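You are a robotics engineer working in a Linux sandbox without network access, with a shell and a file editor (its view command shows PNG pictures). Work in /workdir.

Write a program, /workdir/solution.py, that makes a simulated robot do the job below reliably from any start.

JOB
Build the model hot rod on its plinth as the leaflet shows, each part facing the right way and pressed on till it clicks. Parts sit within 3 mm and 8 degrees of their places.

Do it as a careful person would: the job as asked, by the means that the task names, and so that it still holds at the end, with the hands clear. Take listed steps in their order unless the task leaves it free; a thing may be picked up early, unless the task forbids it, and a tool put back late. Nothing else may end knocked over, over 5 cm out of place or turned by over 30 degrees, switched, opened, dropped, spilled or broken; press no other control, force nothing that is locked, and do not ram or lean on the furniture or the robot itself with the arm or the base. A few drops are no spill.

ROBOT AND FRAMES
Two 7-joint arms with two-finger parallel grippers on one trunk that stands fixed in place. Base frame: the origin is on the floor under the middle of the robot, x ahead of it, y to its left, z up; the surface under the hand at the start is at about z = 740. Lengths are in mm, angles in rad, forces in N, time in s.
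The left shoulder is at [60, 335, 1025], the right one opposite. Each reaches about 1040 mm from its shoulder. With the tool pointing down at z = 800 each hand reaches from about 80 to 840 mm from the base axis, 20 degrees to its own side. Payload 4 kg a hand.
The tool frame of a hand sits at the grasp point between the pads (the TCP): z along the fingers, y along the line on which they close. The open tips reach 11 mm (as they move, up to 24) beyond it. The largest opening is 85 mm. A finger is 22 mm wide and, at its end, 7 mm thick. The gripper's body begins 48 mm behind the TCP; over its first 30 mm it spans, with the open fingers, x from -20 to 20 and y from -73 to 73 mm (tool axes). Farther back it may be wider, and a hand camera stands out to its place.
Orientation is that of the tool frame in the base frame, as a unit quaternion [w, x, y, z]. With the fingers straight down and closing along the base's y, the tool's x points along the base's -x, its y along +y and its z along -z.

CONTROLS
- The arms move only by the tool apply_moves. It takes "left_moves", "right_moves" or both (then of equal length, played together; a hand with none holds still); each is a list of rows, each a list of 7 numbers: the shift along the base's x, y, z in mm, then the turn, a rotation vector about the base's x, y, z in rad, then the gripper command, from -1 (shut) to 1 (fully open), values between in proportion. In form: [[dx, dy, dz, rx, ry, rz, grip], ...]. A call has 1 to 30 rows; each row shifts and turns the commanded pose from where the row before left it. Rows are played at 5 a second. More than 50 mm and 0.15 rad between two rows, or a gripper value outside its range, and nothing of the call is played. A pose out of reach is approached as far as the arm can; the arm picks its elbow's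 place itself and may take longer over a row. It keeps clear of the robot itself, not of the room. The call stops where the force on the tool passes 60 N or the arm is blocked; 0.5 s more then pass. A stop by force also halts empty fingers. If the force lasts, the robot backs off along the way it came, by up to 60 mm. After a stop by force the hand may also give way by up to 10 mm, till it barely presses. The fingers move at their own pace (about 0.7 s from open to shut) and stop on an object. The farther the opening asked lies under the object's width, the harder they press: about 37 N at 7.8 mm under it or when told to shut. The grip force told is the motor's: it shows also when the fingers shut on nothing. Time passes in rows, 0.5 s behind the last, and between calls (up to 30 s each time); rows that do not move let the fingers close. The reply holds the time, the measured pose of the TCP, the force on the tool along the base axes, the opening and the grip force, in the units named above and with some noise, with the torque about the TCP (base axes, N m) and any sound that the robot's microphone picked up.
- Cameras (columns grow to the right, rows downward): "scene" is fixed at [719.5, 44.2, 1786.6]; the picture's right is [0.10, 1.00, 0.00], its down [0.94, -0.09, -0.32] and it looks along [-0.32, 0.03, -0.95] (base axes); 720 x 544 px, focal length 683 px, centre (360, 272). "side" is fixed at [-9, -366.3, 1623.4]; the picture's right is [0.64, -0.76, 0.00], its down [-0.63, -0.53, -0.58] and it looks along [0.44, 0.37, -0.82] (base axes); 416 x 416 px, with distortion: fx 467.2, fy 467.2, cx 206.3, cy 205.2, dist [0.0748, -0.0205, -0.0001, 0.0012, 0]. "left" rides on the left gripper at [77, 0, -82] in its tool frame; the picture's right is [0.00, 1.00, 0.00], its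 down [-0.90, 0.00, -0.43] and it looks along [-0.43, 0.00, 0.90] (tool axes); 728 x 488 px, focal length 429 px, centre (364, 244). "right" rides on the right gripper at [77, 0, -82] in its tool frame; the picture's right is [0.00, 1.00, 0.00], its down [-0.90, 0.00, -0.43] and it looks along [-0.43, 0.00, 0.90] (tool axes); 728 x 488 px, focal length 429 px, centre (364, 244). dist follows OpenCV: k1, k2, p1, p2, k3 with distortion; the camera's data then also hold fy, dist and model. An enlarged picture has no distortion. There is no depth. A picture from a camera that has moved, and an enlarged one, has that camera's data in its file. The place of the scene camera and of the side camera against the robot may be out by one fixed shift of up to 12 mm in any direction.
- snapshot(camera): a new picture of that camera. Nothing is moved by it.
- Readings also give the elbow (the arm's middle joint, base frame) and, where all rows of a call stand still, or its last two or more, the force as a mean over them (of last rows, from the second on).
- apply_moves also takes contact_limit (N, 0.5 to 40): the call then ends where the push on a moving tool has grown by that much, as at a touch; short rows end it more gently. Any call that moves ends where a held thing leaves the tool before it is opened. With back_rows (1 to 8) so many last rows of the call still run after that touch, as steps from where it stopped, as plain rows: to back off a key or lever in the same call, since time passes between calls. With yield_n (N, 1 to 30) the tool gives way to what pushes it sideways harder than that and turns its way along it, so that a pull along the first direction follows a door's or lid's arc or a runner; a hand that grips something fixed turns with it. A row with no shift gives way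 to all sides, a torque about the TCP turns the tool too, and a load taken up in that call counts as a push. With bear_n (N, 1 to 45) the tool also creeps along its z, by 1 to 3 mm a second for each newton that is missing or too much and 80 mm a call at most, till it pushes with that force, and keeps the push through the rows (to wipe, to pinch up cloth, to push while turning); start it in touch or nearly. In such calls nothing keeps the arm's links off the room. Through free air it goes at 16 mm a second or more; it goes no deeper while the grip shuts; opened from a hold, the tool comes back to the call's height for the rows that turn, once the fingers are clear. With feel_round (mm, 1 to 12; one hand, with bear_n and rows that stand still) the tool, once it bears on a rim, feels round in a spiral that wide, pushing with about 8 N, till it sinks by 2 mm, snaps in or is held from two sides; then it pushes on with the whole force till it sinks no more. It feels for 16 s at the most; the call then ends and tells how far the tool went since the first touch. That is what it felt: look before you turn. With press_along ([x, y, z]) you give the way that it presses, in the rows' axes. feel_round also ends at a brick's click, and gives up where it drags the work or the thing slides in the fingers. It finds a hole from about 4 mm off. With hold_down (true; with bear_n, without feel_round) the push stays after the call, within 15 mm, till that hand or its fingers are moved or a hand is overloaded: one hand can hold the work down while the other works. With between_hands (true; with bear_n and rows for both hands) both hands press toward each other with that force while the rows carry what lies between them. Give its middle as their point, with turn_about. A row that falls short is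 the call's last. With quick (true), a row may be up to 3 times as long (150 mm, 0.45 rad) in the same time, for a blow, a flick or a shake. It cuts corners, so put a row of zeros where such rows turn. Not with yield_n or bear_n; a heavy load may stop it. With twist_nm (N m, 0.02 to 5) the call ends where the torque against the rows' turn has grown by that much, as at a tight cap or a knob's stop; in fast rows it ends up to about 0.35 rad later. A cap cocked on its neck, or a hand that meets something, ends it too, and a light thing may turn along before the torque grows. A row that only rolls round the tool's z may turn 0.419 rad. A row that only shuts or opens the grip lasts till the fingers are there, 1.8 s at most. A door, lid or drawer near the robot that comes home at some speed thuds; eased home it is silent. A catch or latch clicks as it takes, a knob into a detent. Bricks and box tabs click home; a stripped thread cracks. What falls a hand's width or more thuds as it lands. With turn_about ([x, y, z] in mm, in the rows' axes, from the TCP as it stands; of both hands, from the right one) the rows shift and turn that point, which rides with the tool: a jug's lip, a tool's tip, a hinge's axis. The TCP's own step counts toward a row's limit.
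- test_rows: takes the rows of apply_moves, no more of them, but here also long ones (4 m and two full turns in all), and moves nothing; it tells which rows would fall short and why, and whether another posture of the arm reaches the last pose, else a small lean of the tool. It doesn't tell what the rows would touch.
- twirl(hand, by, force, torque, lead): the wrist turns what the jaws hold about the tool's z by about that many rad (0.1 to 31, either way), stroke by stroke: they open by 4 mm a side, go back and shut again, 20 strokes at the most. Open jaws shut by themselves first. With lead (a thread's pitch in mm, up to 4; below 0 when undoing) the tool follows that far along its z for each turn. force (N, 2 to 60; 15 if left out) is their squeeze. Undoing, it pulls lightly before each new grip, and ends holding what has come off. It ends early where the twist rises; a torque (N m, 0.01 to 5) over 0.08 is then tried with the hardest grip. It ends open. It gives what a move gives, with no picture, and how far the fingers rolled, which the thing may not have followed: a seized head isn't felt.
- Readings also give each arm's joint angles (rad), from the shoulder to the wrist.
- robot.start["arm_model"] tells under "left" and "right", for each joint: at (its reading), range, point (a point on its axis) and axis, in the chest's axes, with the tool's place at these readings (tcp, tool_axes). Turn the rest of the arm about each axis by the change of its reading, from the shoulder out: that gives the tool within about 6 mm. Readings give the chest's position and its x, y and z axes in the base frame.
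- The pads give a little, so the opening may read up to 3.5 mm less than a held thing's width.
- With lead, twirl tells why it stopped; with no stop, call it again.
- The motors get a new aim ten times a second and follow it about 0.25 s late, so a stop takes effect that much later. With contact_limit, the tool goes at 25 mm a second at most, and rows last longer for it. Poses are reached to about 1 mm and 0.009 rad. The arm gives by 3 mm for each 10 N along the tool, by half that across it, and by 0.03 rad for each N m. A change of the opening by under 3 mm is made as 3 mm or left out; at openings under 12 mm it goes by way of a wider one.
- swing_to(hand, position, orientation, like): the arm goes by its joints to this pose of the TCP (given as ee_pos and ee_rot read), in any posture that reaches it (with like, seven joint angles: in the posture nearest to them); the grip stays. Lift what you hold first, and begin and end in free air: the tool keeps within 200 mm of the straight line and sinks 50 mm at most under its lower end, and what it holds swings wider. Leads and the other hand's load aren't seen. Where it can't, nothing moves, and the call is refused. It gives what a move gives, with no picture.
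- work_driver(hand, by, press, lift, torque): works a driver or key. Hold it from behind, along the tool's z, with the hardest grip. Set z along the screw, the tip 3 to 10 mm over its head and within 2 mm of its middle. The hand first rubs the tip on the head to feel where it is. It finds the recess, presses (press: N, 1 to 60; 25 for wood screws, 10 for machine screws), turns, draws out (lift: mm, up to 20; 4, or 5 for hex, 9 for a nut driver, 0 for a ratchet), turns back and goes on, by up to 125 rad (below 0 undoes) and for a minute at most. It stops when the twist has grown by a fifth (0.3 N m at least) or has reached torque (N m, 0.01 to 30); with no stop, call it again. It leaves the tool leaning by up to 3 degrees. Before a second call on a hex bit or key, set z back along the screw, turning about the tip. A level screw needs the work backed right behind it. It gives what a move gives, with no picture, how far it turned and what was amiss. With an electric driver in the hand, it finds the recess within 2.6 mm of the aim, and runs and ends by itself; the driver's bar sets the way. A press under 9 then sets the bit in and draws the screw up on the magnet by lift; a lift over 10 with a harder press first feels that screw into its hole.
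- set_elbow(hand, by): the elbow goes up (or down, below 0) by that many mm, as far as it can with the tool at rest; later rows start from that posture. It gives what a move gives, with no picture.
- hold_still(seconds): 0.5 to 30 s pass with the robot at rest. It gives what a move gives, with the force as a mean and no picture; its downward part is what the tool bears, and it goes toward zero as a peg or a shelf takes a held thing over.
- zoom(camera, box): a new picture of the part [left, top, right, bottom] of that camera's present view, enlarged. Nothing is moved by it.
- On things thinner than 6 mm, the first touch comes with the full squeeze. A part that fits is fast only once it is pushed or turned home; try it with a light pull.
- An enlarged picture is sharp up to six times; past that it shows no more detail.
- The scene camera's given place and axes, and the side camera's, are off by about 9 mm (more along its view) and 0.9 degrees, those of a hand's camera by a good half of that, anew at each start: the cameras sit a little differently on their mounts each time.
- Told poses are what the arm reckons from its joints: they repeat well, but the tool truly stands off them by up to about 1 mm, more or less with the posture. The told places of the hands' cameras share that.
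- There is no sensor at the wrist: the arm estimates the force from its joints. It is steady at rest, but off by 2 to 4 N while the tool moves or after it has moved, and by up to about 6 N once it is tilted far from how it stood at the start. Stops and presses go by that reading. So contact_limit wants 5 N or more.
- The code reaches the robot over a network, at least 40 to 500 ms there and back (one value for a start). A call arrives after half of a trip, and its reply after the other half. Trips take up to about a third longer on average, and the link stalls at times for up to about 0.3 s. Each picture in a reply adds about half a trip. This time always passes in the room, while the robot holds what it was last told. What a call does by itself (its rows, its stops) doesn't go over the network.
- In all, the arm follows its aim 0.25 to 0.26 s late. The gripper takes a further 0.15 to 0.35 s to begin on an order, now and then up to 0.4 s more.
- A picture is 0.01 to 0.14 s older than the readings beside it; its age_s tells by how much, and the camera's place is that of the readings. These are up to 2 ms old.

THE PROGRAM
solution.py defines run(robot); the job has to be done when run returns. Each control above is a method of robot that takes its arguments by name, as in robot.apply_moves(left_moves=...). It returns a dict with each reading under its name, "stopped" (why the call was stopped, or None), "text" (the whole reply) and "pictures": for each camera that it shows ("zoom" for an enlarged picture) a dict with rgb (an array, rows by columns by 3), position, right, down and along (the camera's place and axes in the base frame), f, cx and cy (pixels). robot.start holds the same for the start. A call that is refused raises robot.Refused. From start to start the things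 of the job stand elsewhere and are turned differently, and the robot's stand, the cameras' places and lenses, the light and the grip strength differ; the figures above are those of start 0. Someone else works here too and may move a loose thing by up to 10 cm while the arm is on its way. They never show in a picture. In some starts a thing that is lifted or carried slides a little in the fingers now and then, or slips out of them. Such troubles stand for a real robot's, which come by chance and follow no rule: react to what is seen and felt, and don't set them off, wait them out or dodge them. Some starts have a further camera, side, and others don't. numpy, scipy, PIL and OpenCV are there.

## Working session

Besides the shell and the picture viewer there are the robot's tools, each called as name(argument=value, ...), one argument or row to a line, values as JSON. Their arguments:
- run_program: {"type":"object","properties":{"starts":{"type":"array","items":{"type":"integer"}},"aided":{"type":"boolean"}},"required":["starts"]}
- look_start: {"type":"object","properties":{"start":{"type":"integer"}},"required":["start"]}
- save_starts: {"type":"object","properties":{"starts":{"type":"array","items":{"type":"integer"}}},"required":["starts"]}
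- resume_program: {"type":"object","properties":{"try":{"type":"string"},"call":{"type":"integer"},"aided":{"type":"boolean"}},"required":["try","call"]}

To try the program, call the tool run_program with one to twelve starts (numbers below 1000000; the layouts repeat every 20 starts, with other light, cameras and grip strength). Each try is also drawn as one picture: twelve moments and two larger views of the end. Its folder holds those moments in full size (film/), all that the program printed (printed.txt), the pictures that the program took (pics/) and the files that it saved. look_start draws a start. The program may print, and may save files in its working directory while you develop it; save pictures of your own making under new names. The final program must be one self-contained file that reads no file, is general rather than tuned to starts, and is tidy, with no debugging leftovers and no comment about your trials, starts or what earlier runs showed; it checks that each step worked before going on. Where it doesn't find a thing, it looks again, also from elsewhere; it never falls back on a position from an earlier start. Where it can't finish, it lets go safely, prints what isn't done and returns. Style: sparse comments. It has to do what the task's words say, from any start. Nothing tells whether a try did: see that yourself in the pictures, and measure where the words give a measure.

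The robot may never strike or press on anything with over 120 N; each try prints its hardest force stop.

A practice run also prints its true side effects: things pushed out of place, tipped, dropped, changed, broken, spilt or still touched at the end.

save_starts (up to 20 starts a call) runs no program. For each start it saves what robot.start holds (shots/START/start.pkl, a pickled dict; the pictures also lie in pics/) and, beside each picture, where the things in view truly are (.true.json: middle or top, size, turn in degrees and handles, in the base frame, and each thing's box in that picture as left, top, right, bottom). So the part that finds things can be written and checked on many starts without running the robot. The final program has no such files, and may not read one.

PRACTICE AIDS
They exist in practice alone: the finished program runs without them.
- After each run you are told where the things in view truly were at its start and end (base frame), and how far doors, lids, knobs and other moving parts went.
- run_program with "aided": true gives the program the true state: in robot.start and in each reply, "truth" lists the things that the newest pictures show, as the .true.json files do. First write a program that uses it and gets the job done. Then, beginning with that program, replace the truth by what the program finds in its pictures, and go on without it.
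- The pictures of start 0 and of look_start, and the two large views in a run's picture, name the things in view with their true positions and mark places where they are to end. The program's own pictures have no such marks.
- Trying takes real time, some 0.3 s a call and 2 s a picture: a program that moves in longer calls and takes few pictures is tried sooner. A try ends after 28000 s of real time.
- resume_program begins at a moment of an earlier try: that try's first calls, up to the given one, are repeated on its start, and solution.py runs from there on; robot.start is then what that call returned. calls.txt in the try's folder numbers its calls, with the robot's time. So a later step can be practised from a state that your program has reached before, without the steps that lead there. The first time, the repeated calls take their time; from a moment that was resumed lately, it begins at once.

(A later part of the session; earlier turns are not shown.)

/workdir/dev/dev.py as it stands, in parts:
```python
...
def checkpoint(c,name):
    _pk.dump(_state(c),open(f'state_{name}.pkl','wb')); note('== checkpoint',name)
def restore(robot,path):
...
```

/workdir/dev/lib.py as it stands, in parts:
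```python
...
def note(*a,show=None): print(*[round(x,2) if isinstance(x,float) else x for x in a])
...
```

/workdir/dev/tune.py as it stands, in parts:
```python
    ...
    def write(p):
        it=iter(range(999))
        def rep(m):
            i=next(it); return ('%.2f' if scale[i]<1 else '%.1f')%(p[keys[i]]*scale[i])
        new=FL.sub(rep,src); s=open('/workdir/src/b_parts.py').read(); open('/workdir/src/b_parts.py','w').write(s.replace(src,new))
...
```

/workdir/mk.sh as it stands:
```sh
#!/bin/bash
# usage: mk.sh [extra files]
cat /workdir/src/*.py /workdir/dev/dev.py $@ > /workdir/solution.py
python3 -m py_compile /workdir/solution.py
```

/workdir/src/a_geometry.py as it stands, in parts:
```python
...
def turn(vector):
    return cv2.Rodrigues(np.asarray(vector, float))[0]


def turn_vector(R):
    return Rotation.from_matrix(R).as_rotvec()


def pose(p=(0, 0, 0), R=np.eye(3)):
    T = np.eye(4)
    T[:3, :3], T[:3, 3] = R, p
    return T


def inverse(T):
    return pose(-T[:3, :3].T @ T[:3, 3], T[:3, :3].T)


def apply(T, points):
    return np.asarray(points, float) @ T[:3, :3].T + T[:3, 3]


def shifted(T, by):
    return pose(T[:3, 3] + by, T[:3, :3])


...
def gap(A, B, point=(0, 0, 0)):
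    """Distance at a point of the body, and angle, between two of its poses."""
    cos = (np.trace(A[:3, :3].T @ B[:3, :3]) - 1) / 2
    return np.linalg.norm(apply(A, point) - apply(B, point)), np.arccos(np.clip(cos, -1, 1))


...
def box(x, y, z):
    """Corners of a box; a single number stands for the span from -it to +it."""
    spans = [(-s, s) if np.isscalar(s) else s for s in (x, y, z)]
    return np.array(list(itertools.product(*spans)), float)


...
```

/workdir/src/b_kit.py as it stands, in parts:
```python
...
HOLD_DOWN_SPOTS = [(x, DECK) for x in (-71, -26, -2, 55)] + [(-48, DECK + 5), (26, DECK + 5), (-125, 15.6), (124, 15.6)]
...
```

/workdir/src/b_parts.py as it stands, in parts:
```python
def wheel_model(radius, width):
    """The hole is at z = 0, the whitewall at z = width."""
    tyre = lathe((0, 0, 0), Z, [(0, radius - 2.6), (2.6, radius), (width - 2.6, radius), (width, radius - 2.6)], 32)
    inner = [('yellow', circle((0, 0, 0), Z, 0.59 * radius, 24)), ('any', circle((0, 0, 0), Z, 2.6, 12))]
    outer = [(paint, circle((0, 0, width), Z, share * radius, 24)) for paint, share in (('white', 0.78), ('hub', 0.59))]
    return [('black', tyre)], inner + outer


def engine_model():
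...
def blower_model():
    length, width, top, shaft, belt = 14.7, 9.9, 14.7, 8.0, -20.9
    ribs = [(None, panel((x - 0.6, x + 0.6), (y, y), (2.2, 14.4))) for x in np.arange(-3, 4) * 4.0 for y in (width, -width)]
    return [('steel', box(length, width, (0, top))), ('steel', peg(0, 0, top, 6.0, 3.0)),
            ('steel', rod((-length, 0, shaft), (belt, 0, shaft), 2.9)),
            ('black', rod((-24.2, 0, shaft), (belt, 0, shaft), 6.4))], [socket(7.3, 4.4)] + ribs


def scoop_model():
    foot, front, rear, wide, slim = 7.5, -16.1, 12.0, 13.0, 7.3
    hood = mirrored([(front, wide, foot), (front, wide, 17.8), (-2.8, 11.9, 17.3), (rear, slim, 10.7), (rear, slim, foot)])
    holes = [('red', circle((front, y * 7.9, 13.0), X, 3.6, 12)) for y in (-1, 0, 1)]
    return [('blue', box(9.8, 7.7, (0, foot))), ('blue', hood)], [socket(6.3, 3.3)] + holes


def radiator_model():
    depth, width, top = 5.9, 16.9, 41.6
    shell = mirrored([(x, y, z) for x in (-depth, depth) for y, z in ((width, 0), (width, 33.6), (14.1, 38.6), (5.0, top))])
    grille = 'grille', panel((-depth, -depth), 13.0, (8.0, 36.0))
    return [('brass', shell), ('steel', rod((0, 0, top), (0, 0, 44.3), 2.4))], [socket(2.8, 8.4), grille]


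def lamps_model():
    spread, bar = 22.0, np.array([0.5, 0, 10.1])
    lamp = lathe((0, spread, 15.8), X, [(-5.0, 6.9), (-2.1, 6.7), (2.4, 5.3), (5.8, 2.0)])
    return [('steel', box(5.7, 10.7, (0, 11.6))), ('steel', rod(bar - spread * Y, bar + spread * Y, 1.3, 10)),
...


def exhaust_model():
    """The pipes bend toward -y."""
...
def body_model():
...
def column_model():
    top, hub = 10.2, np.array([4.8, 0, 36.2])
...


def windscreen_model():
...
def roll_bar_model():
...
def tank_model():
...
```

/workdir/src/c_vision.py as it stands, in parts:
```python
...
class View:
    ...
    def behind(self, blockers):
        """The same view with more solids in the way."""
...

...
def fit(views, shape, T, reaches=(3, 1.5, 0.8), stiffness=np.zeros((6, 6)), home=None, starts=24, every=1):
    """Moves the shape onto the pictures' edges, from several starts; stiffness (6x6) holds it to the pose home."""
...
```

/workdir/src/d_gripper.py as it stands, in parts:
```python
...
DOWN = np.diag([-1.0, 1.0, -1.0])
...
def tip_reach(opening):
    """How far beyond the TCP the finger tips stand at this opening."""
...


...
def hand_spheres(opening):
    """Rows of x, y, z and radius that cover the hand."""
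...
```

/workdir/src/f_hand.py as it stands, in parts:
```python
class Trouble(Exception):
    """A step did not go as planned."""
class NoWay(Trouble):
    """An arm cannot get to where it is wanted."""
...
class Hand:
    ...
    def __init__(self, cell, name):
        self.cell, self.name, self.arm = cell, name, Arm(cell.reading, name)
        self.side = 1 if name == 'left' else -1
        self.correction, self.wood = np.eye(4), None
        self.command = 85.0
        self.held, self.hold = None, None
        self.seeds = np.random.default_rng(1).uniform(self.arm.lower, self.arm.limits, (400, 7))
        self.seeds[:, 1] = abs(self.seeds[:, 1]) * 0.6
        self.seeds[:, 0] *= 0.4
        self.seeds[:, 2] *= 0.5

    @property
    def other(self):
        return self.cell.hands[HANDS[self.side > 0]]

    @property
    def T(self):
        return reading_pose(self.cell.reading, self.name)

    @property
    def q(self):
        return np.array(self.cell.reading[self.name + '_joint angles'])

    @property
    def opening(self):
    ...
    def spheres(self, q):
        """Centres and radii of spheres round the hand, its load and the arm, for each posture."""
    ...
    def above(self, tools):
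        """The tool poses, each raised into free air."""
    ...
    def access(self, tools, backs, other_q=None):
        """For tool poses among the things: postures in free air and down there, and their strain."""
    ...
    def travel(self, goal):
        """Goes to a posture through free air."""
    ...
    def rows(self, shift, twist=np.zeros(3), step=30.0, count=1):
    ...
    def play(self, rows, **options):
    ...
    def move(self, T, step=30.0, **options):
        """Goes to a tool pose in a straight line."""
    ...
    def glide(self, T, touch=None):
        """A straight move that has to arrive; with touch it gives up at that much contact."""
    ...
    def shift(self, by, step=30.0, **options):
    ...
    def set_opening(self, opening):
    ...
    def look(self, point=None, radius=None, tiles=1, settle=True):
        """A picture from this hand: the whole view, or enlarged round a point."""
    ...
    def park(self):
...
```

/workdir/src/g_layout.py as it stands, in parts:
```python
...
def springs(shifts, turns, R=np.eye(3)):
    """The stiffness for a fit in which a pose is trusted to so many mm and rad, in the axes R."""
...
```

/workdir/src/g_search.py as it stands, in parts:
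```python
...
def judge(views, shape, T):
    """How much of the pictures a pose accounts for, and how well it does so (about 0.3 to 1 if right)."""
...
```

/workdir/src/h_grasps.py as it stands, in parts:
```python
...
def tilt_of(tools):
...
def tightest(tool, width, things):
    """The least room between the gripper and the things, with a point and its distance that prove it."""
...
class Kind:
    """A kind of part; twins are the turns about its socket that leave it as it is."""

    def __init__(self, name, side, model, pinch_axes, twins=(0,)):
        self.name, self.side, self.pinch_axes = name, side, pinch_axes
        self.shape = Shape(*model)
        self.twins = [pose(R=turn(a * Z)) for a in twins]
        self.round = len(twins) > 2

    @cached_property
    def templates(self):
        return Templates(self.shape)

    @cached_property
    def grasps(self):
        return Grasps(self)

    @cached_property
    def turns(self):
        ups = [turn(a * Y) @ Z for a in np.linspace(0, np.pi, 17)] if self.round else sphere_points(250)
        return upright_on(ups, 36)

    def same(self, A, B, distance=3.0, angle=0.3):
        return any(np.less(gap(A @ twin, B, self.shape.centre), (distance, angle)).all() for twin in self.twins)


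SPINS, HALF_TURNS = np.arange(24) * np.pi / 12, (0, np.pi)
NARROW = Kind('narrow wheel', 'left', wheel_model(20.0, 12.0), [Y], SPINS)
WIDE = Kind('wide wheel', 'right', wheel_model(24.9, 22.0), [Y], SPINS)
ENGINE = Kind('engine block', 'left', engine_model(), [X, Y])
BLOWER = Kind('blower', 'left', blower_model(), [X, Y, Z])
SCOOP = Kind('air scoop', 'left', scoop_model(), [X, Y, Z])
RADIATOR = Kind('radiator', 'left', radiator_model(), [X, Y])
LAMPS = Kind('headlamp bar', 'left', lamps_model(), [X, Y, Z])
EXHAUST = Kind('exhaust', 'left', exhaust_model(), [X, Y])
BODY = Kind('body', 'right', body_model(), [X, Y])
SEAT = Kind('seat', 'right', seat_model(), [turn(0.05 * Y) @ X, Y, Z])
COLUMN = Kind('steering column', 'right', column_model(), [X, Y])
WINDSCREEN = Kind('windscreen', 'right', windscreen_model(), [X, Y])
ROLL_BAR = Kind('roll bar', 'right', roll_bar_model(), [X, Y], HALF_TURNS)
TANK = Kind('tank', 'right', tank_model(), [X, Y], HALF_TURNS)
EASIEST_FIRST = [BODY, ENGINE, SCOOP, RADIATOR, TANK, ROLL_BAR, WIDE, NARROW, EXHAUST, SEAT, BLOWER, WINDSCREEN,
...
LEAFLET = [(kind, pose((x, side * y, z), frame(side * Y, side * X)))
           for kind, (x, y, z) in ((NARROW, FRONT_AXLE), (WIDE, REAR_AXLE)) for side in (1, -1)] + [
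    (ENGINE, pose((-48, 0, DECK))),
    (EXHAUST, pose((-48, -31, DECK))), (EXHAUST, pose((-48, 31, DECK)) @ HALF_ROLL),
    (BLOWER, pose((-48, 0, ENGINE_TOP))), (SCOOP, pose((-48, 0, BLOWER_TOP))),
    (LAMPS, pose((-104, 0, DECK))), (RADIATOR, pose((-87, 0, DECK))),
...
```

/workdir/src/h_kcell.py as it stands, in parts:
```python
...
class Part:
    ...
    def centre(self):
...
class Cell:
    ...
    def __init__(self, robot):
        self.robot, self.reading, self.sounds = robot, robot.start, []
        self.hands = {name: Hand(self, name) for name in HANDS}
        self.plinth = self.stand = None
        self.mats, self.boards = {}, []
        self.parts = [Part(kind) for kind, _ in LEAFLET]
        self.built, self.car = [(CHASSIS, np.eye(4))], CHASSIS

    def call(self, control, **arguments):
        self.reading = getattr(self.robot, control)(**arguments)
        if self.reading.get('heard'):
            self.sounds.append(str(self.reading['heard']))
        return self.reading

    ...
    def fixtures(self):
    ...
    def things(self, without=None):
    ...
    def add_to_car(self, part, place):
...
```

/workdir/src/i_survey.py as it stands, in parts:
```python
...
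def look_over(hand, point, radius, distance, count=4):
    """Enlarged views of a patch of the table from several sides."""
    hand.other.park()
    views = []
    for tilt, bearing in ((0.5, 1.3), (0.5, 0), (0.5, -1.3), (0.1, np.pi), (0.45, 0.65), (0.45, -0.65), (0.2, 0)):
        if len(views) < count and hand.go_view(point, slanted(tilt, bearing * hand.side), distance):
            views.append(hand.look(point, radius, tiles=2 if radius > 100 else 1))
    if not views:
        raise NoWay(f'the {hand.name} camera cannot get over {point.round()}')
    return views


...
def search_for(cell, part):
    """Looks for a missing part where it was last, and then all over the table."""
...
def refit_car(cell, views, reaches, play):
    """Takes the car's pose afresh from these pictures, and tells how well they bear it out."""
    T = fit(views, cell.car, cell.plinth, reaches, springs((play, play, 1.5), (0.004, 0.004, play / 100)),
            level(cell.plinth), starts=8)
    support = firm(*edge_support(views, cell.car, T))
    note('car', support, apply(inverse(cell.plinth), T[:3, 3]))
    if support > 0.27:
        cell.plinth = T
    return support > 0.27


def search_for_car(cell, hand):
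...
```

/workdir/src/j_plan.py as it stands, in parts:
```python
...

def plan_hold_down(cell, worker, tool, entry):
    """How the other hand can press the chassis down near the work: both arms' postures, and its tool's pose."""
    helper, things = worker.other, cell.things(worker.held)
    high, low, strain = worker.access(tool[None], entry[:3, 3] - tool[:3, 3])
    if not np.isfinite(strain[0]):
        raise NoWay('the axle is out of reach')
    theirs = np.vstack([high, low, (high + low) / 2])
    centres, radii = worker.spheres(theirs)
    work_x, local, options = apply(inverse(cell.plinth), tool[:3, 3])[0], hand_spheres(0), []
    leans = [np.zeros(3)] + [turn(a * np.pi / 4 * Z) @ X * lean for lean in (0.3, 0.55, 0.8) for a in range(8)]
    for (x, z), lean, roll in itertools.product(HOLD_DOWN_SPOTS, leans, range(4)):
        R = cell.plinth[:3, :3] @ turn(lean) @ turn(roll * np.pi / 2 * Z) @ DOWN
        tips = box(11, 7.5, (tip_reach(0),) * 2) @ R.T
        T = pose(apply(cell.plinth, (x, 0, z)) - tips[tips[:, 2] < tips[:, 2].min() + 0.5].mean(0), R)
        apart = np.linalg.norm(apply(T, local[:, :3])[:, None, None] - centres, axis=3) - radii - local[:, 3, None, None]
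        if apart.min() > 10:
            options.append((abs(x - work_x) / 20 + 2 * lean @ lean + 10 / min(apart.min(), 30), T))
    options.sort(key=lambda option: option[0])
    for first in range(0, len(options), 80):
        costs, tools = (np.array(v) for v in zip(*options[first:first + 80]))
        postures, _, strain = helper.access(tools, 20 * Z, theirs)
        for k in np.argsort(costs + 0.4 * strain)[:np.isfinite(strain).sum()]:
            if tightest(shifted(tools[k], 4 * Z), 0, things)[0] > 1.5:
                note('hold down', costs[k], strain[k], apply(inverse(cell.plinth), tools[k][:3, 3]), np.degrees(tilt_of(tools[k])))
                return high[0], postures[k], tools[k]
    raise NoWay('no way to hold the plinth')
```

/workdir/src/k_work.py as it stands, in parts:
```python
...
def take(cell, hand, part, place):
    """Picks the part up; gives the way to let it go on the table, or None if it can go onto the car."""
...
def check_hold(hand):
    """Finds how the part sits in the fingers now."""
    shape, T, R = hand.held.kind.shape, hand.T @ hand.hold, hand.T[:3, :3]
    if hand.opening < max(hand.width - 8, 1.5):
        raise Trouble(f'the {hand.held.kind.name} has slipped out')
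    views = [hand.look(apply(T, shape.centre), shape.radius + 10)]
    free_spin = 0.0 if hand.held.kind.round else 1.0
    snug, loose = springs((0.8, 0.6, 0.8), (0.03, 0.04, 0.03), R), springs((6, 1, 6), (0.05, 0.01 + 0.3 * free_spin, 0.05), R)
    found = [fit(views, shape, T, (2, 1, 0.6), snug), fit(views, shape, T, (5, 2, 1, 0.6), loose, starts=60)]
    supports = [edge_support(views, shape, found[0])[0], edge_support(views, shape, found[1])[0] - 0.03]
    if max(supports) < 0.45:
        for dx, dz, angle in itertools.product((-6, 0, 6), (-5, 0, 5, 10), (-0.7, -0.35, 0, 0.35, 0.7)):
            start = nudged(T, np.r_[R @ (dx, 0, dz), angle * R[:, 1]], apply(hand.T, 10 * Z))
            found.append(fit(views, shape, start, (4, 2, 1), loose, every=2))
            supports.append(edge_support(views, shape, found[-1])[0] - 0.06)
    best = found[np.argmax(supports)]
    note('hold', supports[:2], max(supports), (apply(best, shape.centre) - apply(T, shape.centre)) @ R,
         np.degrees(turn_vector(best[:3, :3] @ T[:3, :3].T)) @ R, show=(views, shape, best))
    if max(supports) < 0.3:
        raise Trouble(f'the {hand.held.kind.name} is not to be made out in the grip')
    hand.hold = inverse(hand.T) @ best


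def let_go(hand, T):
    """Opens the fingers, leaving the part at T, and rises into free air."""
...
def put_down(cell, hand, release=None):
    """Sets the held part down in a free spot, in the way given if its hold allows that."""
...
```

View /workdir/runs/012_start0/film.png

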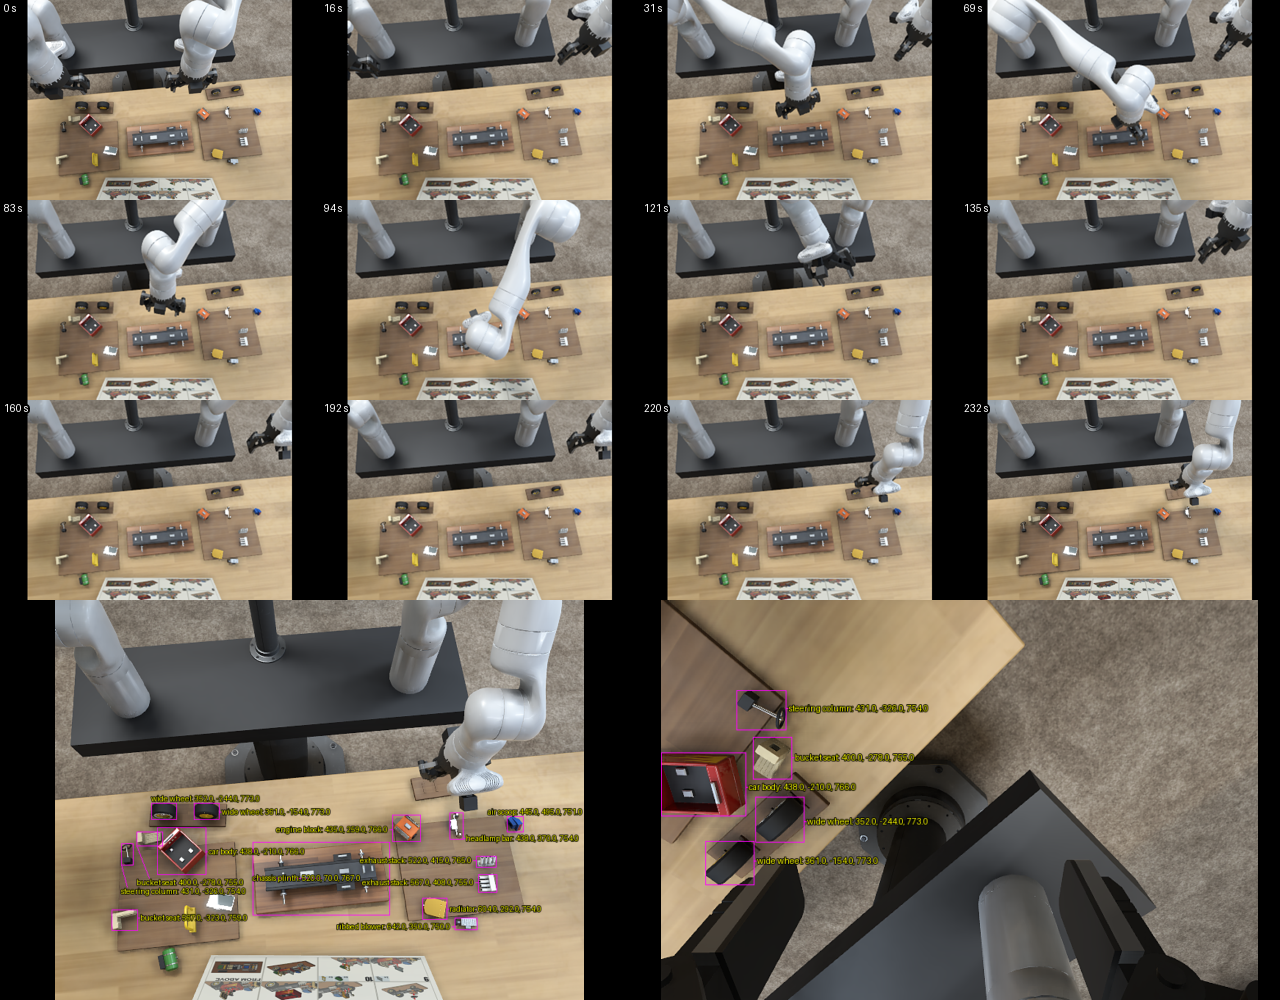

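```bash
cd /workdir && python3 - <<'EOF'
import re
p='src/k_work.py'; s=open(p).read()
s=s.replace('''    free_spin = 0.0 if hand.held.kind.round else 1.0
    snug, loose = springs((0.8, 0.6, 0.8), (0.03, 0.04, 0.03), R), springs((6, 1, 6), (0.05, 0.01 + 0.3 * free_spin, 0.05), R)
''','''    snug, loose = springs((0.8, 0.6, 0.8), (0.03, 0.04, 0.03), R), springs((6, 1, 6), (0.05, 0.3, 0.05), R)
''')
s=s.replace('''    """Finds how the part sits in the fingers now."""''','''    """Finds how the part sits in the fingers now, and gives the view that shows it."""''')
s=s.replace('''    hand.hold = inverse(hand.T) @ best
''','''    hand.hold = inverse(hand.T) @ best
    return views[0]
''')
open(p,'w').write(s)
p='src/f_hand.py'; s=open(p).read()
s=s.replace('''    @property
    def own_spheres(self):''','''    @property
    def load(self):
        return [(self.held.kind.shape, self.T @ self.hold)] if self.held else []

    @property
    def own_spheres(self):''')
s=s.replace("self.held, self.hold = None, None","self.held, self.hold, self.width = None, None, 0.0")
open(p,'w').write(s)
p='src/i_survey.py'; s=open(p).read()
s=s.replace("views.append(hand.look(point, radius, tiles=2 if radius > 100 else 1))","views.append(hand.look(point, radius, tiles=2 if radius > 100 else 1).behind(hand.load))")
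s=s.replace("note('car', support, apply(inverse(cell.plinth), T[:3, 3]))","note('car', support, apply(inverse(cell.plinth), T[:3, 3]), np.degrees(turn_vector(T[:3, :3] @ cell.plinth[:3, :3].T)), show=(views, cell.car, T))")
open(p,'w').write(s)
EOF
cat > src/l_mount.py <<'EOF'


# ---------------------------------------------------------------- putting the parts on

STIFFNESS = np.array([4.0, 4.0, 1.9])


def sight(cell, hand, play):
    """Takes the hold and the car's pose afresh from where the hand is; tells whether the car is there."""
    views = [view.behind(hand.load) for view in (check_hold(hand), hand.look(settle=False))]
    return refit_car(cell, views, (2, 1, 0.6) if play < 3 else (7, 3, 1.5, 0.8), play)


def giving(hand, force):
    """The shift of the commanded pose that makes the hand push with this much more force."""
    R = hand.T[:3, :3]
    return R @ (force @ R / STIFFNESS)


def press(cell, hand, way, forces):
    """Pushes harder step by step till the part clicks or the push grows no more, then eases off."""
    heard, rest, felt, asked = len(cell.sounds), hand.force, 0.0, 0.0
    for force in forces:
        before = hand.T
        hand.shift(giving(hand, (force - asked) * way), step=0.7)
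        last, felt, step, asked = felt, (rest - hand.force) @ way, force - asked, force
        note('press', force, felt, hand.force, (hand.T[:3, 3] - before[:3, 3]) @ way, hand.opening)
        if 'snap' in cell.sounds[heard:] or (force > 15 and felt - last < 0.3 * step):
            break
    for _ in range(2):
        felt = (rest - hand.force) @ way
        if felt > 1:
            hand.shift(giving(hand, -felt * way), step=2.0)
    note('eased', hand.force)
    return 'snap' in cell.sounds[heard:]


def hold_down(cell, helper, posture, tool):
    helper.set_opening(0)
    helper.travel(posture)
    helper.glide(shifted(tool, 10 * Z), touch=10)
    r = helper.shift(-15 * Z, step=1.5, contact_limit=6)
    note('helper touch', helper.T[:3, 3] - tool[:3, 3], helper.force)
    r = helper.play(helper.rows(np.zeros(3), count=8), bear_n=38, press_along=[0, 0, -1], hold_down=True)
    note('helper bears', helper.T[:3, 3] - tool[:3, 3], helper.force, r['text'][-300:])


def lift_off(hand):
    hand.shift(30 * Z, step=6.0)
    hand.move(hand.above([hand.T])[0])


def mount(cell, hand, place):
    kind = hand.held.kind
    depth = {NARROW: 8.7, WIDE: 18.5}.get(kind, 5.0)

    def seat(out=0.0):
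        return cell.plinth @ place @ pose(out * Z) @ inverse(hand.hold)

    hand.other.park()
    for _ in range(3):
        planned = seat()
        if kind.round:
            high, *helping = plan_hold_down(cell, hand, planned, seat(depth + 8))
        else:
            highs, _, strain = hand.access(planned[None], 25 * Z)
            if not np.isfinite(strain[0]):
                raise NoWay(f'the place of the {kind.name} is out of reach')
            high = highs[0]
        hand.travel(high)
        if not sight(cell, hand, 8):
            search_for_car(cell, hand)
        elif np.less(gap(planned, seat()), (5, 0.1)).all():
            break
    else:
        raise Trouble('the car does not stay in its place')
    room = tightest(seat(), hand.width, cell.things())[0]
    note('room', room)
    if room < 0.3:
        raise NoWay(f'the fingers have no room to put the {kind.name} on')
    if kind.round:
        hold_down(cell, hand.other, *helping)
    out = (cell.plinth @ place)[:3, 2]
    hand.glide(hand.above([seat(depth + 8)])[0])
    hand.glide(seat(depth + 8), touch=10)
    if not sight(cell, hand, 2):
        raise Trouble('the car is not to be made out')
    hand.move(seat(depth + 3))
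    hand.move(seat(depth + 2))
    note('off', (hand.T[:3, 3] - seat(depth + 2)[:3, 3]), hand.force)
    hand.shift(-(depth + 5) * out, step=1.0, contact_limit=5)
    short = (hand.T[:3, 3] - seat()[:3, 3]) @ out
    note('short', short, hand.T[:3, 3] - seat()[:3, 3], hand.force)
    if short > 2.8:
        r = hand.play(hand.rows(np.zeros(3), count=3), bear_n=12, feel_round=3, press_along=(-out).tolist())
        short = (hand.T[:3, 3] - seat()[:3, 3]) @ out
        note('felt', short, hand.T[:3, 3] - seat()[:3, 3], hand.force, r['text'][-300:])
    snapped = press(cell, hand, -out, (8, 12, 16, 20, 24, 28))
    part = hand.held
    let_go(hand, cell.plinth @ place)
    if kind.round:
        lift_off(hand.other)
    view = hand.look(part.centre, kind.shape.radius + 15).behind(cell.fixtures())
    T = fit([view], kind.shape, part.T, (3, 1.5, 0.8), springs(2, 0.1))
    note('mounted', kind.name, snapped, judge([view], kind.shape, T)[1], inverse(part.T) @ T, show=([view], kind.shape, T))
    cell.add_to_car(part, place)
    return snapped
EOF
cat > dev/x2.py <<'EOF'
def run(robot):
    c=restore(robot,'/workdir/runs/012_start0/state_w.pkl')
    h=c.hands['left']; kind,place=LEAFLET[0]
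    mount(c,h,place); checkpoint(c,'m1')
EOF
./mk.sh dev/x2.py
```

```text
(no output)
```

resume_program(
  try="012_start0",
  call=136,
)

```text
start 0: the program ran to its end; ended at 303 s after 36 calls; force stops 0; side effects: none; picture: runs/013_start0/film.png
truly, at the start (base frame, mm): chassis plinth middle [520.0, 70.0, 767.0], turned -90.0 degrees; narrow wheel middle [339.0, 421.0, 768.0], turned -87.0 degrees; narrow wheel middle [344.0, 331.0, 768.0], turned -87.0 degrees; wide wheel middle [361.0, -154.0, 773.0], turned -96.0 degrees; wide wheel middle [352.0, -244.0, 773.0], turned -96.0 degrees; engine block middle [435.0, 259.0, 766.0], turned -139.0 degrees; ribbed blower middle [642.0, 350.0, 750.0], turned 82.0 degrees; air scoop middle [445.0, 495.0, 751.0], turned -164.0 degrees; radiator middle [604.0, 292.0, 754.0], turned -126.0 degrees; headlamp bar middle [438.0, 370.0, 754.0], turned 88.0 degrees; exhaust stack middle [522.0, 415.0, 765.0], turned 90.0 degrees; exhaust stack middle [567.0, 408.0, 755.0], turned -1.0 degrees; car body middle [438.0, -210.0, 766.0], turned 43.0 degrees; bucket seat middle [567.0, -323.0, 759.0], turned -173.0 degrees; bucket seat middle [400.0, -278.0, 755.0], turned -12.0 degrees; steering column middle [431.0, -326.0, 754.0], turned -89.0 degrees
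truly, at the end (base frame, mm): chassis plinth middle [520.0, 70.0, 767.0], turned -90.0 degrees; narrow wheel middle [339.0, 421.0, 768.0], turned -87.0 degrees; narrow wheel middle [562.0, 158.0, 777.0], turned -90.0 degrees; wide wheel middle [361.0, -154.0, 773.0], turned -96.0 degrees; wide wheel middle [352.0, -244.0, 773.0], turned -96.0 degrees; engine block middle [435.0, 259.0, 766.0], turned -139.0 degrees; ribbed blower middle [642.0, 350.0, 750.0], turned 82.0 degrees; air scoop middle [445.0, 495.0, 751.0], turned -164.0 degrees; radiator middle [604.0, 292.0, 754.0], turned -126.0 degrees; headlamp bar middle [438.0, 370.0, 754.0], turned 88.0 degrees; exhaust stack middle [522.0, 415.0, 765.0], turned 90.0 degrees; exhaust stack middle [567.0, 408.0, 755.0], turned -1.0 degrees; car body middle [438.0, -210.0, 766.0], turned 43.0 degrees; bucket seat middle [567.0, -323.0, 759.0], turned -173.0 degrees; bucket seat middle [400.0, -278.0, 755.0], turned -12.0 degrees; steering column middle [431.0, -326.0, 754.0], turned -89.0 degrees
```

```bash
cd /workdir && cat runs/013_start0/log.txt; tail -3 runs/013_start0/calls.txt
```

```text
136 t232 r67 v0 hold down 3.76 3.31 [-48.   -9.7  78.8] 45.83
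140 t238 r71 v1 hold (0.83 0.81) 0.83 [-0.2  -0.05 -0.19] [-0.01  0.   -0.06]
141 t238 r72 v2 car 0.48 [-0.28  1.   -0.47] [ 0.01 -0.03  0.11]
141 t238 r72 v2 room 6.39
149 t259 r83 v2 helper touch [ 0.52  0.6  -0.37] [-0.5 -0.1  4.7]
150 t261 r85 v2 helper bears [ 0.02  0.7  -0.77] [-10.4 -10.9  38. ] _force: 26.6
right_joint angles: [0.756, 1.004, -0.595, 1.648, -1.433, -1.143, -2.327]
right_elbow: [321.0, -92.1, 1253.9]
right joints allow a turn about the tool's z of: [0.698, -5.411]
chest position: [-1.0, -0.4, 1024.8]
chest axes: [[1.0, 0.0, 0.001], [0.0, 1.0, 0.0004], [-0.001, -0.0004, 1.0]]
154 t267 r90 v3 hold (0.73 0.75) 0.75 [ 0.58 -0.35 -0.4 ] [-0.03 -0.25 -0.15]
155 t267 r91 v4 car 0.44 [-0.02 -0.26 -0.38] [-0.02  0.04  0.05]
157 t269 r92 v4 off [-0.64  0.52 -0.47] [-0.7 -0.3  0.2]
158 t269 r93 v4    ! apply_moves stopped in row 7 (left hand): the force on the tool changed by as much as was asked; the commanded pose now lies on the row's line, as far along as th 
158 t272 r93 v4 short 7.16 [7.2 0.2 0.2] [ 0.2 -1.5  0.7]
159 t289 r108 v4 felt 1.26 [ 1.26 -0.47  1.12] [ 7.6 -1.7 -1.3] 3, -1.143, -2.327]
right_elbow: [321.0, -92.1, 1253.9]
left joints allow a turn about the tool's z of: [4.014, -3.142]
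the left tool went since the first touch: [-0.4, -0.6, 0.5]
chest position: [-0.8, -0.5, 1024.8]
chest axes: [[1.0, 0.0001, 0.0007], [-0.0001, 1.0, 0.0005], [-0.0007, -0.0005, 1.0]]
160 t290 r109 v4 press 8 2.90 [10.5 -2.2 -1.8] 0.10 39.20
161 t292 r110 v4 press 12 4.70 [12.3 -2.4 -2.6] 0.10 39.20
162 t292 r111 v4 press 16 6.00 [13.6 -2.3 -1.4] 0.10 39.20
163 t292 r112 v4    ! apply_moves None snap
163 t294 r112 v4 press 20 6.60 [14.2 -2.9 -1.7] 1.00 39.20
165 t295 r113 v4 eased [ 9.3 -1.9 -1.6]
172 t303 r117 v5 mounted narrow wheel True 0.95 [0.3 0.1 0.1][-0.  0. -0.]
172 t303 r117 v5 == checkpoint m1
170 301.6 s apply_moves
171 302.7 s hold_still
172 302.9 s zoom
```

View /workdir/runs/013_start0/film.png

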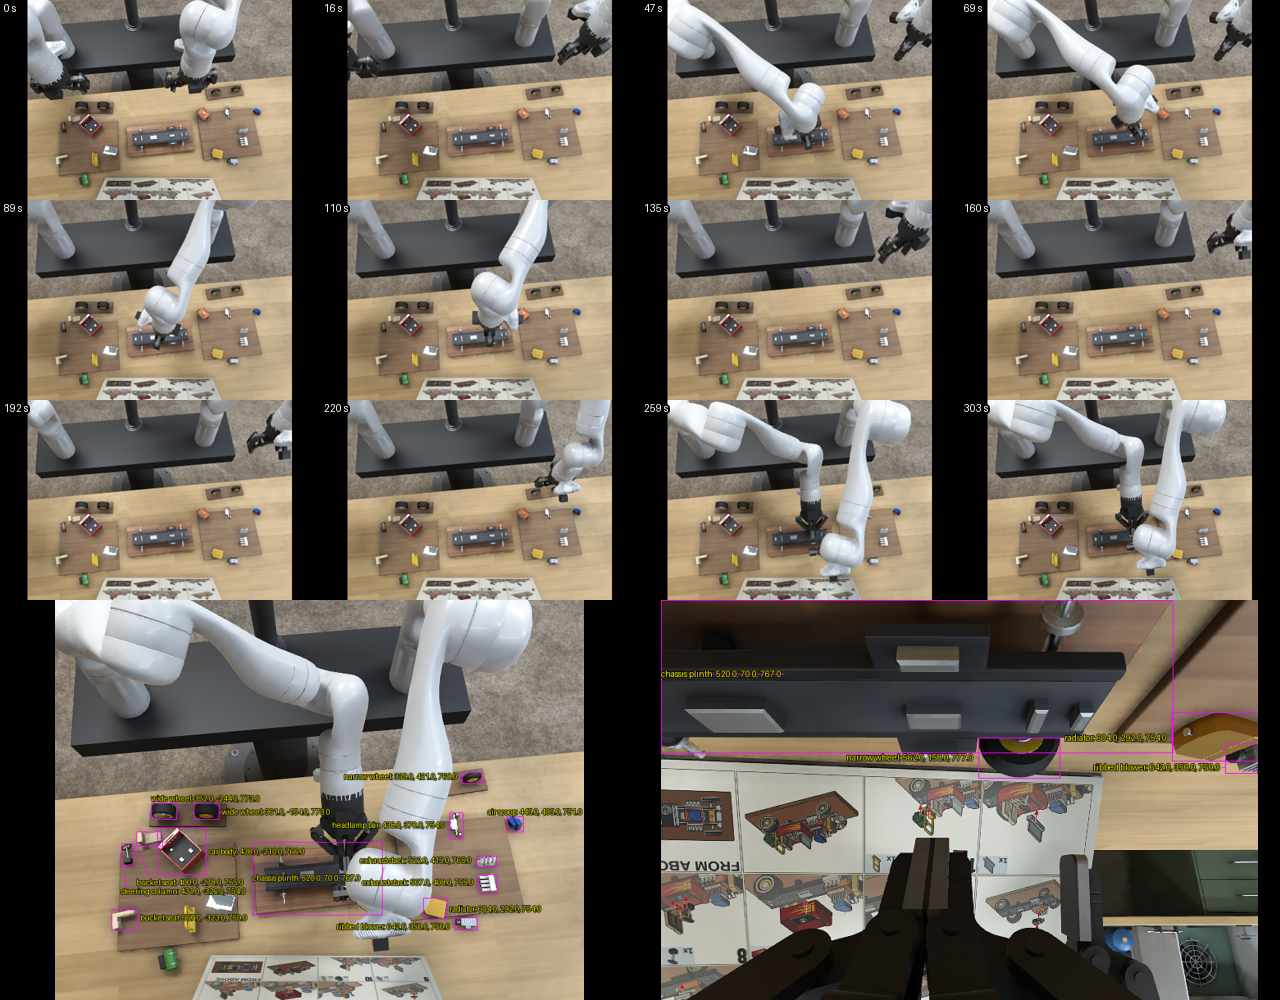

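```bash
cd /workdir && python3 - <<'EOF'
p='src/j_plan.py'; s=open(p).read()
i=s.index('def plan_hold_down')
s=s[:i]+'''def fingertip_poses(cell, point, leans):
    """Poses in which the shut fingers touch a point of the car from above, each with its lean."""
    for lean, bearing, roll in [(0, 0, roll) for roll in range(4)] + list(itertools.product(leans, range(8), range(4))):
        R = cell.plinth[:3, :3] @ turn(turn(bearing * np.pi / 4 * Z) @ X * lean) @ turn(roll * np.pi / 2 * Z) @ DOWN
        tips = box(11, 7.5, (tip_reach(0),) * 2) @ R.T
        yield pose(point - tips[tips[:, 2] < tips[:, 2].min() + 0.5].mean(0), R), lean


def plan_press(hand, options, things, other_q=None):
    """The best of these (cost, tool pose) pairs that the shut hand can get to: a posture over it, and the pose."""
    options = sorted(options, key=lambda option: option[0])
    for first in range(0, len(options), 80):
        costs, tools = (np.array(v) for v in zip(*options[first:first + 80]))
        postures, _, strain = hand.access(tools, 20 * Z, other_q)
        for k in np.argsort(costs + 0.4 * strain)[:np.isfinite(strain).sum()]:
            if tightest(shifted(tools[k], 3 * Z), 0, things)[0] > 1:
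                note('press plan', costs[k], strain[k], np.degrees(tilt_of(tools[k])))
                return postures[k], tools[k]
    raise NoWay(f'no way for the {hand.name} hand to press on the car')


def plan_hold_down(cell, worker, tool, postures):
    """How the other hand can press the chassis down near the work, clear of the worker in these postures."""
    centres, radii = worker.spheres(postures)
    work_x, local, options = apply(inverse(cell.plinth), tool[:3, 3])[0], hand_spheres(0), []
    for x, z in HOLD_DOWN_SPOTS:
        for T, lean in fingertip_poses(cell, apply(cell.plinth, (x, 0, z)), (0.3, 0.55, 0.8)):
            apart = np.linalg.norm(apply(T, local[:, :3])[:, None, None] - centres, axis=3) - radii - local[:, 3, None, None]
            if apart.min() > 10:
                options.append((abs(x - work_x) / 30 + 3 * lean ** 2 + 10 / min(apart.min(), 30), T))
    return plan_press(worker.other, options, cell.things(worker.held), postures)
'''
open(p,'w').write(s)
p='src/h_grasps.py'; s=open(p).read()
s=s.replace('''    """A kind of part; twins are the turns about its socket that leave it as it is."""

    def __init__(self, name, side, model, pinch_axes, twins=(0,)):
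        self.name, self.side, self.pinch_axes = name, side, pinch_axes
''','''    """A kind of part: it is best pressed on over its crown, and twins are the turns that leave it as it is."""

    def __init__(self, name, side, model, pinch_axes, crown, twins=(0,), depth=5.0):
        self.name, self.side, self.pinch_axes, self.crown, self.depth = name, side, pinch_axes, crown, depth
''')
for a,b in (("wheel_model(20.0, 12.0), [Y], SPINS)","wheel_model(20.0, 12.0), [Y], (0, 0, 12), SPINS, 8.7)"),
 ("wheel_model(24.9, 22.0), [Y], SPINS)","wheel_model(24.9, 22.0), [Y], (0, 0, 22), SPINS, 18.5)"),
 ("engine_model(), [X, Y])","engine_model(), [X, Y], (0, 0, 35))"),
 ("blower_model(), [X, Y, Z])","blower_model(), [X, Y, Z], (0, 0, 20))"),
 ("scoop_model(), [X, Y, Z])","scoop_model(), [X, Y, Z], (2, 0, 18))"),
 ("radiator_model(), [X, Y])","radiator_model(), [X, Y], (0, 0, 44))"),
 ("lamps_model(), [X, Y, Z])","lamps_model(), [X, Y, Z], (0, 0, 12))"),
 ("exhaust_model(), [X, Y])","exhaust_model(), [X, Y], (0, -5, 31))"),
 ("body_model(), [X, Y])","body_model(), [X, Y], (0, 0, 9))"),
 ("[turn(0.05 * Y) @ X, Y, Z])","[turn(0.05 * Y) @ X, Y, Z], (-5, 0, 11))"),
 ("column_model(), [X, Y])","column_model(), [X, Y], (-3, 0, 42))"),
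 ("windscreen_model(), [X, Y])","windscreen_model(), [X, Y], (5, 0, 33))"),
 ("roll_bar_model(), [X, Y], HALF_TURNS)","roll_bar_model(), [X, Y], (0, 0, 64), HALF_TURNS)"),
 ("tank_model(), [X, Y], HALF_TURNS)","tank_model(), [X, Y], (0, 0, 35), HALF_TURNS)")):
    assert a in s,a; s=s.replace(a,b)
open(p,'w').write(s)
EOF
cat > src/l_mount.py <<'EOF'


# ---------------------------------------------------------------- putting the parts on

STIFFNESS = 1.9


def sight(cell, hand, play):
    """Takes the hold and the car's pose afresh from where the hand is; tells whether the car is there."""
    views = [view.behind(hand.load) for view in (check_hold(hand), hand.look(settle=False))]
    return refit_car(cell, views, (2, 1, 0.6) if play < 3 else (7, 3, 1.5, 0.8), play)


def feed(hand, goal, way):
    """Moves along a way toward a pose with a light push; gives how far short of it the hand stays."""
    short = np.inf
    for _ in range(5):
        last, short = short, (goal[:3, 3] - hand.T[:3, 3]) @ way
        if short < 1.2 or last - short < 0.8:
            break
        hand.shift((short + 2) * way, step=1.0, contact_limit=6)
    note('fed', short, hand.T[:3, 3] - goal[:3, 3], hand.force)
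    return short


def press(cell, hand, way, unloaded, most):
    """Pushes harder step by step till the part clicks or the push grows no more, then eases off."""
    pushes, start = [], hand.T[:3, 3]
    while len(pushes) < 14 and not cell.clicked:
        hand.shift(2.2 * way, step=0.75)
        pushes.append((unloaded - hand.force) @ way)
        if pushes[-1] > most or (len(pushes) > 3 and pushes[-1] - pushes[-3] < 1.5):
            break
    note('press', np.array(pushes), hand.force, hand.T[:3, 3] - start, hand.opening)
    for _ in range(3):
        push = (unloaded - hand.force) @ way
        if push > 2.5:
            hand.shift(-push / STIFFNESS * way, step=2.0)
    note('eased', hand.force)


def touch_down(hand, posture, tool):
    """Sets the shut fingers lightly on the car; gives the force that the free hand read."""
    hand.set_opening(0)
    hand.travel(posture)
    hand.glide(shifted(tool, 12 * Z), touch=10)
    hand.move(shifted(tool, 8 * Z))
    unloaded = hand.force
    if feed(hand, tool, -Z) > 4:
        raise Trouble(f'something is in the way of the {hand.name} hand')
    return unloaded


def lift_off(hand):
    hand.shift(30 * Z, step=6.0)
    hand.move(hand.above([hand.T])[0])


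def press_from_above(cell, hand, part):
    crown = apply(part.T, part.kind.crown)
    options = [(8 * lean ** 2, T) for T, lean in fingertip_poses(cell, crown, (0.2, 0.4))]
    press(cell, hand, -Z, touch_down(hand, *plan_press(hand, options, cell.things())), 36)
    lift_off(hand)


def mount(cell, hand, place):
    part, kind = hand.held, hand.held.kind

    def seat(out=0.0):
        return cell.plinth @ place @ pose(out * Z) @ inverse(hand.hold)

    hand.other.park()
    for _ in range(3):
        planned = seat()
        high, low, strain = hand.access(planned[None], seat(kind.depth + 8)[:3, 3] - planned[:3, 3])
        if not np.isfinite(strain[0]):
            raise NoWay(f'the place of the {kind.name} is out of reach')
        hand.travel(high[0])
        if not sight(cell, hand, 8):
            search_for_car(cell, hand)
        elif np.less(gap(planned, seat()), (5, 0.1)).all():
            break
    else:
        raise Trouble('the car does not stay in its place')
    room = tightest(seat(), hand.width, cell.things())[0]
    note('room', room, 'tilt', np.degrees(tilt_of(seat())))
    if room < 0.3:
        raise NoWay(f'the fingers have no room to put the {kind.name} on')
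    if kind.round:
        helper = hand.other
        touch_down(helper, *plan_hold_down(cell, hand, seat(), np.vstack([high, low, (high + low) / 2])))
        helper.play(helper.rows(np.zeros(3), count=8), bear_n=38, press_along=[0, 0, -1], hold_down=True)
        note('helper bears', helper.force)
    way = -(cell.plinth @ place)[:3, 2]
    hand.glide(hand.above([seat(kind.depth + 9)])[0])
    hand.glide(seat(kind.depth + 9), touch=10)
    if not sight(cell, hand, 2):
        raise Trouble('the car is not to be made out')
    for out in (6, 4, 2):
        hand.move(seat(kind.depth + out))
    note('off', (hand.T[:3, 3] - seat(kind.depth + 2)[:3, 3]), hand.force)
    unloaded, cell.clicked = hand.force, False
    if feed(hand, seat(), way) > 3:
        r = hand.play(hand.rows(np.zeros(3), count=3), bear_n=12, feel_round=3, press_along=way.tolist())
        note('felt', hand.T[:3, 3] - seat()[:3, 3], hand.force, r['text'][-300:])
    press(cell, hand, way, unloaded, 30)
    let_go(hand, cell.plinth @ place)
    if not cell.clicked and not kind.round:
        press_from_above(cell, hand, part)
    if kind.round:
        lift_off(hand.other)
    view = hand.look(part.centre, kind.shape.radius + 15).behind(cell.fixtures())
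    T = fit([view], kind.shape, part.T, (3, 1.5, 0.8), springs(2, 0.1))
    note('mounted', kind.name, cell.clicked, judge([view], kind.shape, T)[1], inverse(part.T) @ T, show=([view], kind.shape, T))
    cell.add_to_car(part, place)
EOF
python3 - <<'EOF'
p='/workdir/src/h_kcell.py'; s=open(p).read()
s=s.replace("self.robot, self.reading, self.sounds = robot, robot.start, []","self.robot, self.reading, self.clicked = robot, robot.start, False")
s=s.replace('''        if self.reading.get('heard'):
            self.sounds.append(str(self.reading['heard']))
''','''        self.clicked |= 'snap' in str(self.reading.get('heard'))
''')
open(p,'w').write(s)
EOF
cat > src/m_run.py <<'EOF'


# ---------------------------------------------------------------- the job

def hands_for(cell, part):
    """Both hands, the one on the part's side first."""
    return sorted(cell.hands.values(), key=lambda hand: -hand.side * (part.centre[1] - cell.plinth[1, 3] / 2))


def advance(cell, kind, place):
    """Brings a part of this kind one move nearer to its place; tells whether it is on."""
    parts = [part for part in cell.parts if part.kind is kind]
    if all(part.T is None for part in parts):
        search_for(cell, parts[0])
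    part = next(part for part in parts if part.T is not None)
    hand = hands_for(cell, part)[0]
    release = take(cell, hand, part, place)
    if release is None:
        mount(cell, hand, place)
        return True
    put_down(cell, hand, release)
    return False
EOF
cat > dev/x2.py <<'EOF'
def run(robot):
    c=restore(robot,'/workdir/runs/013_start0/state_m1.pkl')
    lift_off(c.hands['right'])
    for n in range(len(c.built)-1,len(LEAFLET)):
        for _ in range(5):
            if advance(c,*LEAFLET[n]): break
        checkpoint(c,'m%d'%(n+1))
EOF
./mk.sh dev/x2.py; grep -n "sounds" src/*.py
```

```text
(no output)
```

resume_program(
  try="013_start0",
  call=172,
)

```text
start 0: the program crashed; ended at 618 s after 199 calls; force stops 0; side effects: none; picture: runs/014_start0/film.png
truly, at the start (base frame, mm): chassis plinth middle [520.0, 70.0, 767.0], turned -90.0 degrees; narrow wheel middle [339.0, 421.0, 768.0], turned -87.0 degrees; narrow wheel middle [344.0, 331.0, 768.0], turned -87.0 degrees; wide wheel middle [361.0, -154.0, 773.0], turned -96.0 degrees; wide wheel middle [352.0, -244.0, 773.0], turned -96.0 degrees; engine block middle [435.0, 259.0, 766.0], turned -139.0 degrees; ribbed blower middle [642.0, 350.0, 750.0], turned 82.0 degrees; air scoop middle [445.0, 495.0, 751.0], turned -164.0 degrees; radiator middle [604.0, 292.0, 754.0], turned -126.0 degrees; headlamp bar middle [438.0, 370.0, 754.0], turned 88.0 degrees; exhaust stack middle [522.0, 415.0, 765.0], turned 90.0 degrees; exhaust stack middle [567.0, 408.0, 755.0], turned -1.0 degrees; car body middle [438.0, -210.0, 766.0], turned 43.0 degrees; bucket seat middle [567.0, -323.0, 759.0], turned -173.0 degrees; bucket seat middle [400.0, -278.0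, 755.0], turned -12.0 degrees; steering column middle [431.0, -326.0, 754.0], turned -89.0 degrees
truly, at the end (base frame, mm): chassis plinth middle [521.0, 70.0, 767.0], turned -90.0 degrees; narrow wheel middle [478.0, 158.0, 777.0], turned -90.0 degrees; narrow wheel middle [563.0, 158.0, 777.0], turned -90.0 degrees; wide wheel middle [477.0, -6.0, 782.0], turned -90.0 degrees; wide wheel middle [565.0, -6.0, 782.0], turned -90.0 degrees; engine block middle [508.0, 282.0, 766.0], turned -133.0 degrees; ribbed blower middle [642.0, 350.0, 750.0], turned 82.0 degrees; air scoop middle [445.0, 495.0, 751.0], turned -164.0 degrees; radiator middle [604.0, 292.0, 754.0], turned -124.0 degrees; headlamp bar middle [438.0, 370.0, 754.0], turned 88.0 degrees; exhaust stack middle [522.0, 415.0, 765.0], turned 90.0 degrees; exhaust stack middle [567.0, 408.0, 755.0], turned -1.0 degrees; car body middle [438.0, -210.0, 766.0], turned 43.0 degrees; bucket seat middle [567.0, -323.0, 759.0], turned -173.0 degrees; bucket seat middle [400.0, -278.0, 755.0], turned -12.0 degrees; steering column middle [431.0, -326.0, 754.0], turned -89.0 degrees
Traceback (most recent call last):
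  File "solution.py", line 2249, in run
    if advance(c,*LEAFLET[n]): break
       ~~~~~~~^^^^^^^^^^^^^^^
  File "solution.py", line 2183, in advance
    release = take(cell, hand, part, place)
  File "solution.py", line 1989, in take
    raise Trouble(f'the {part.kind.name} is not in the grip')
<run_path>.Trouble: the engine block is not in the grip
```

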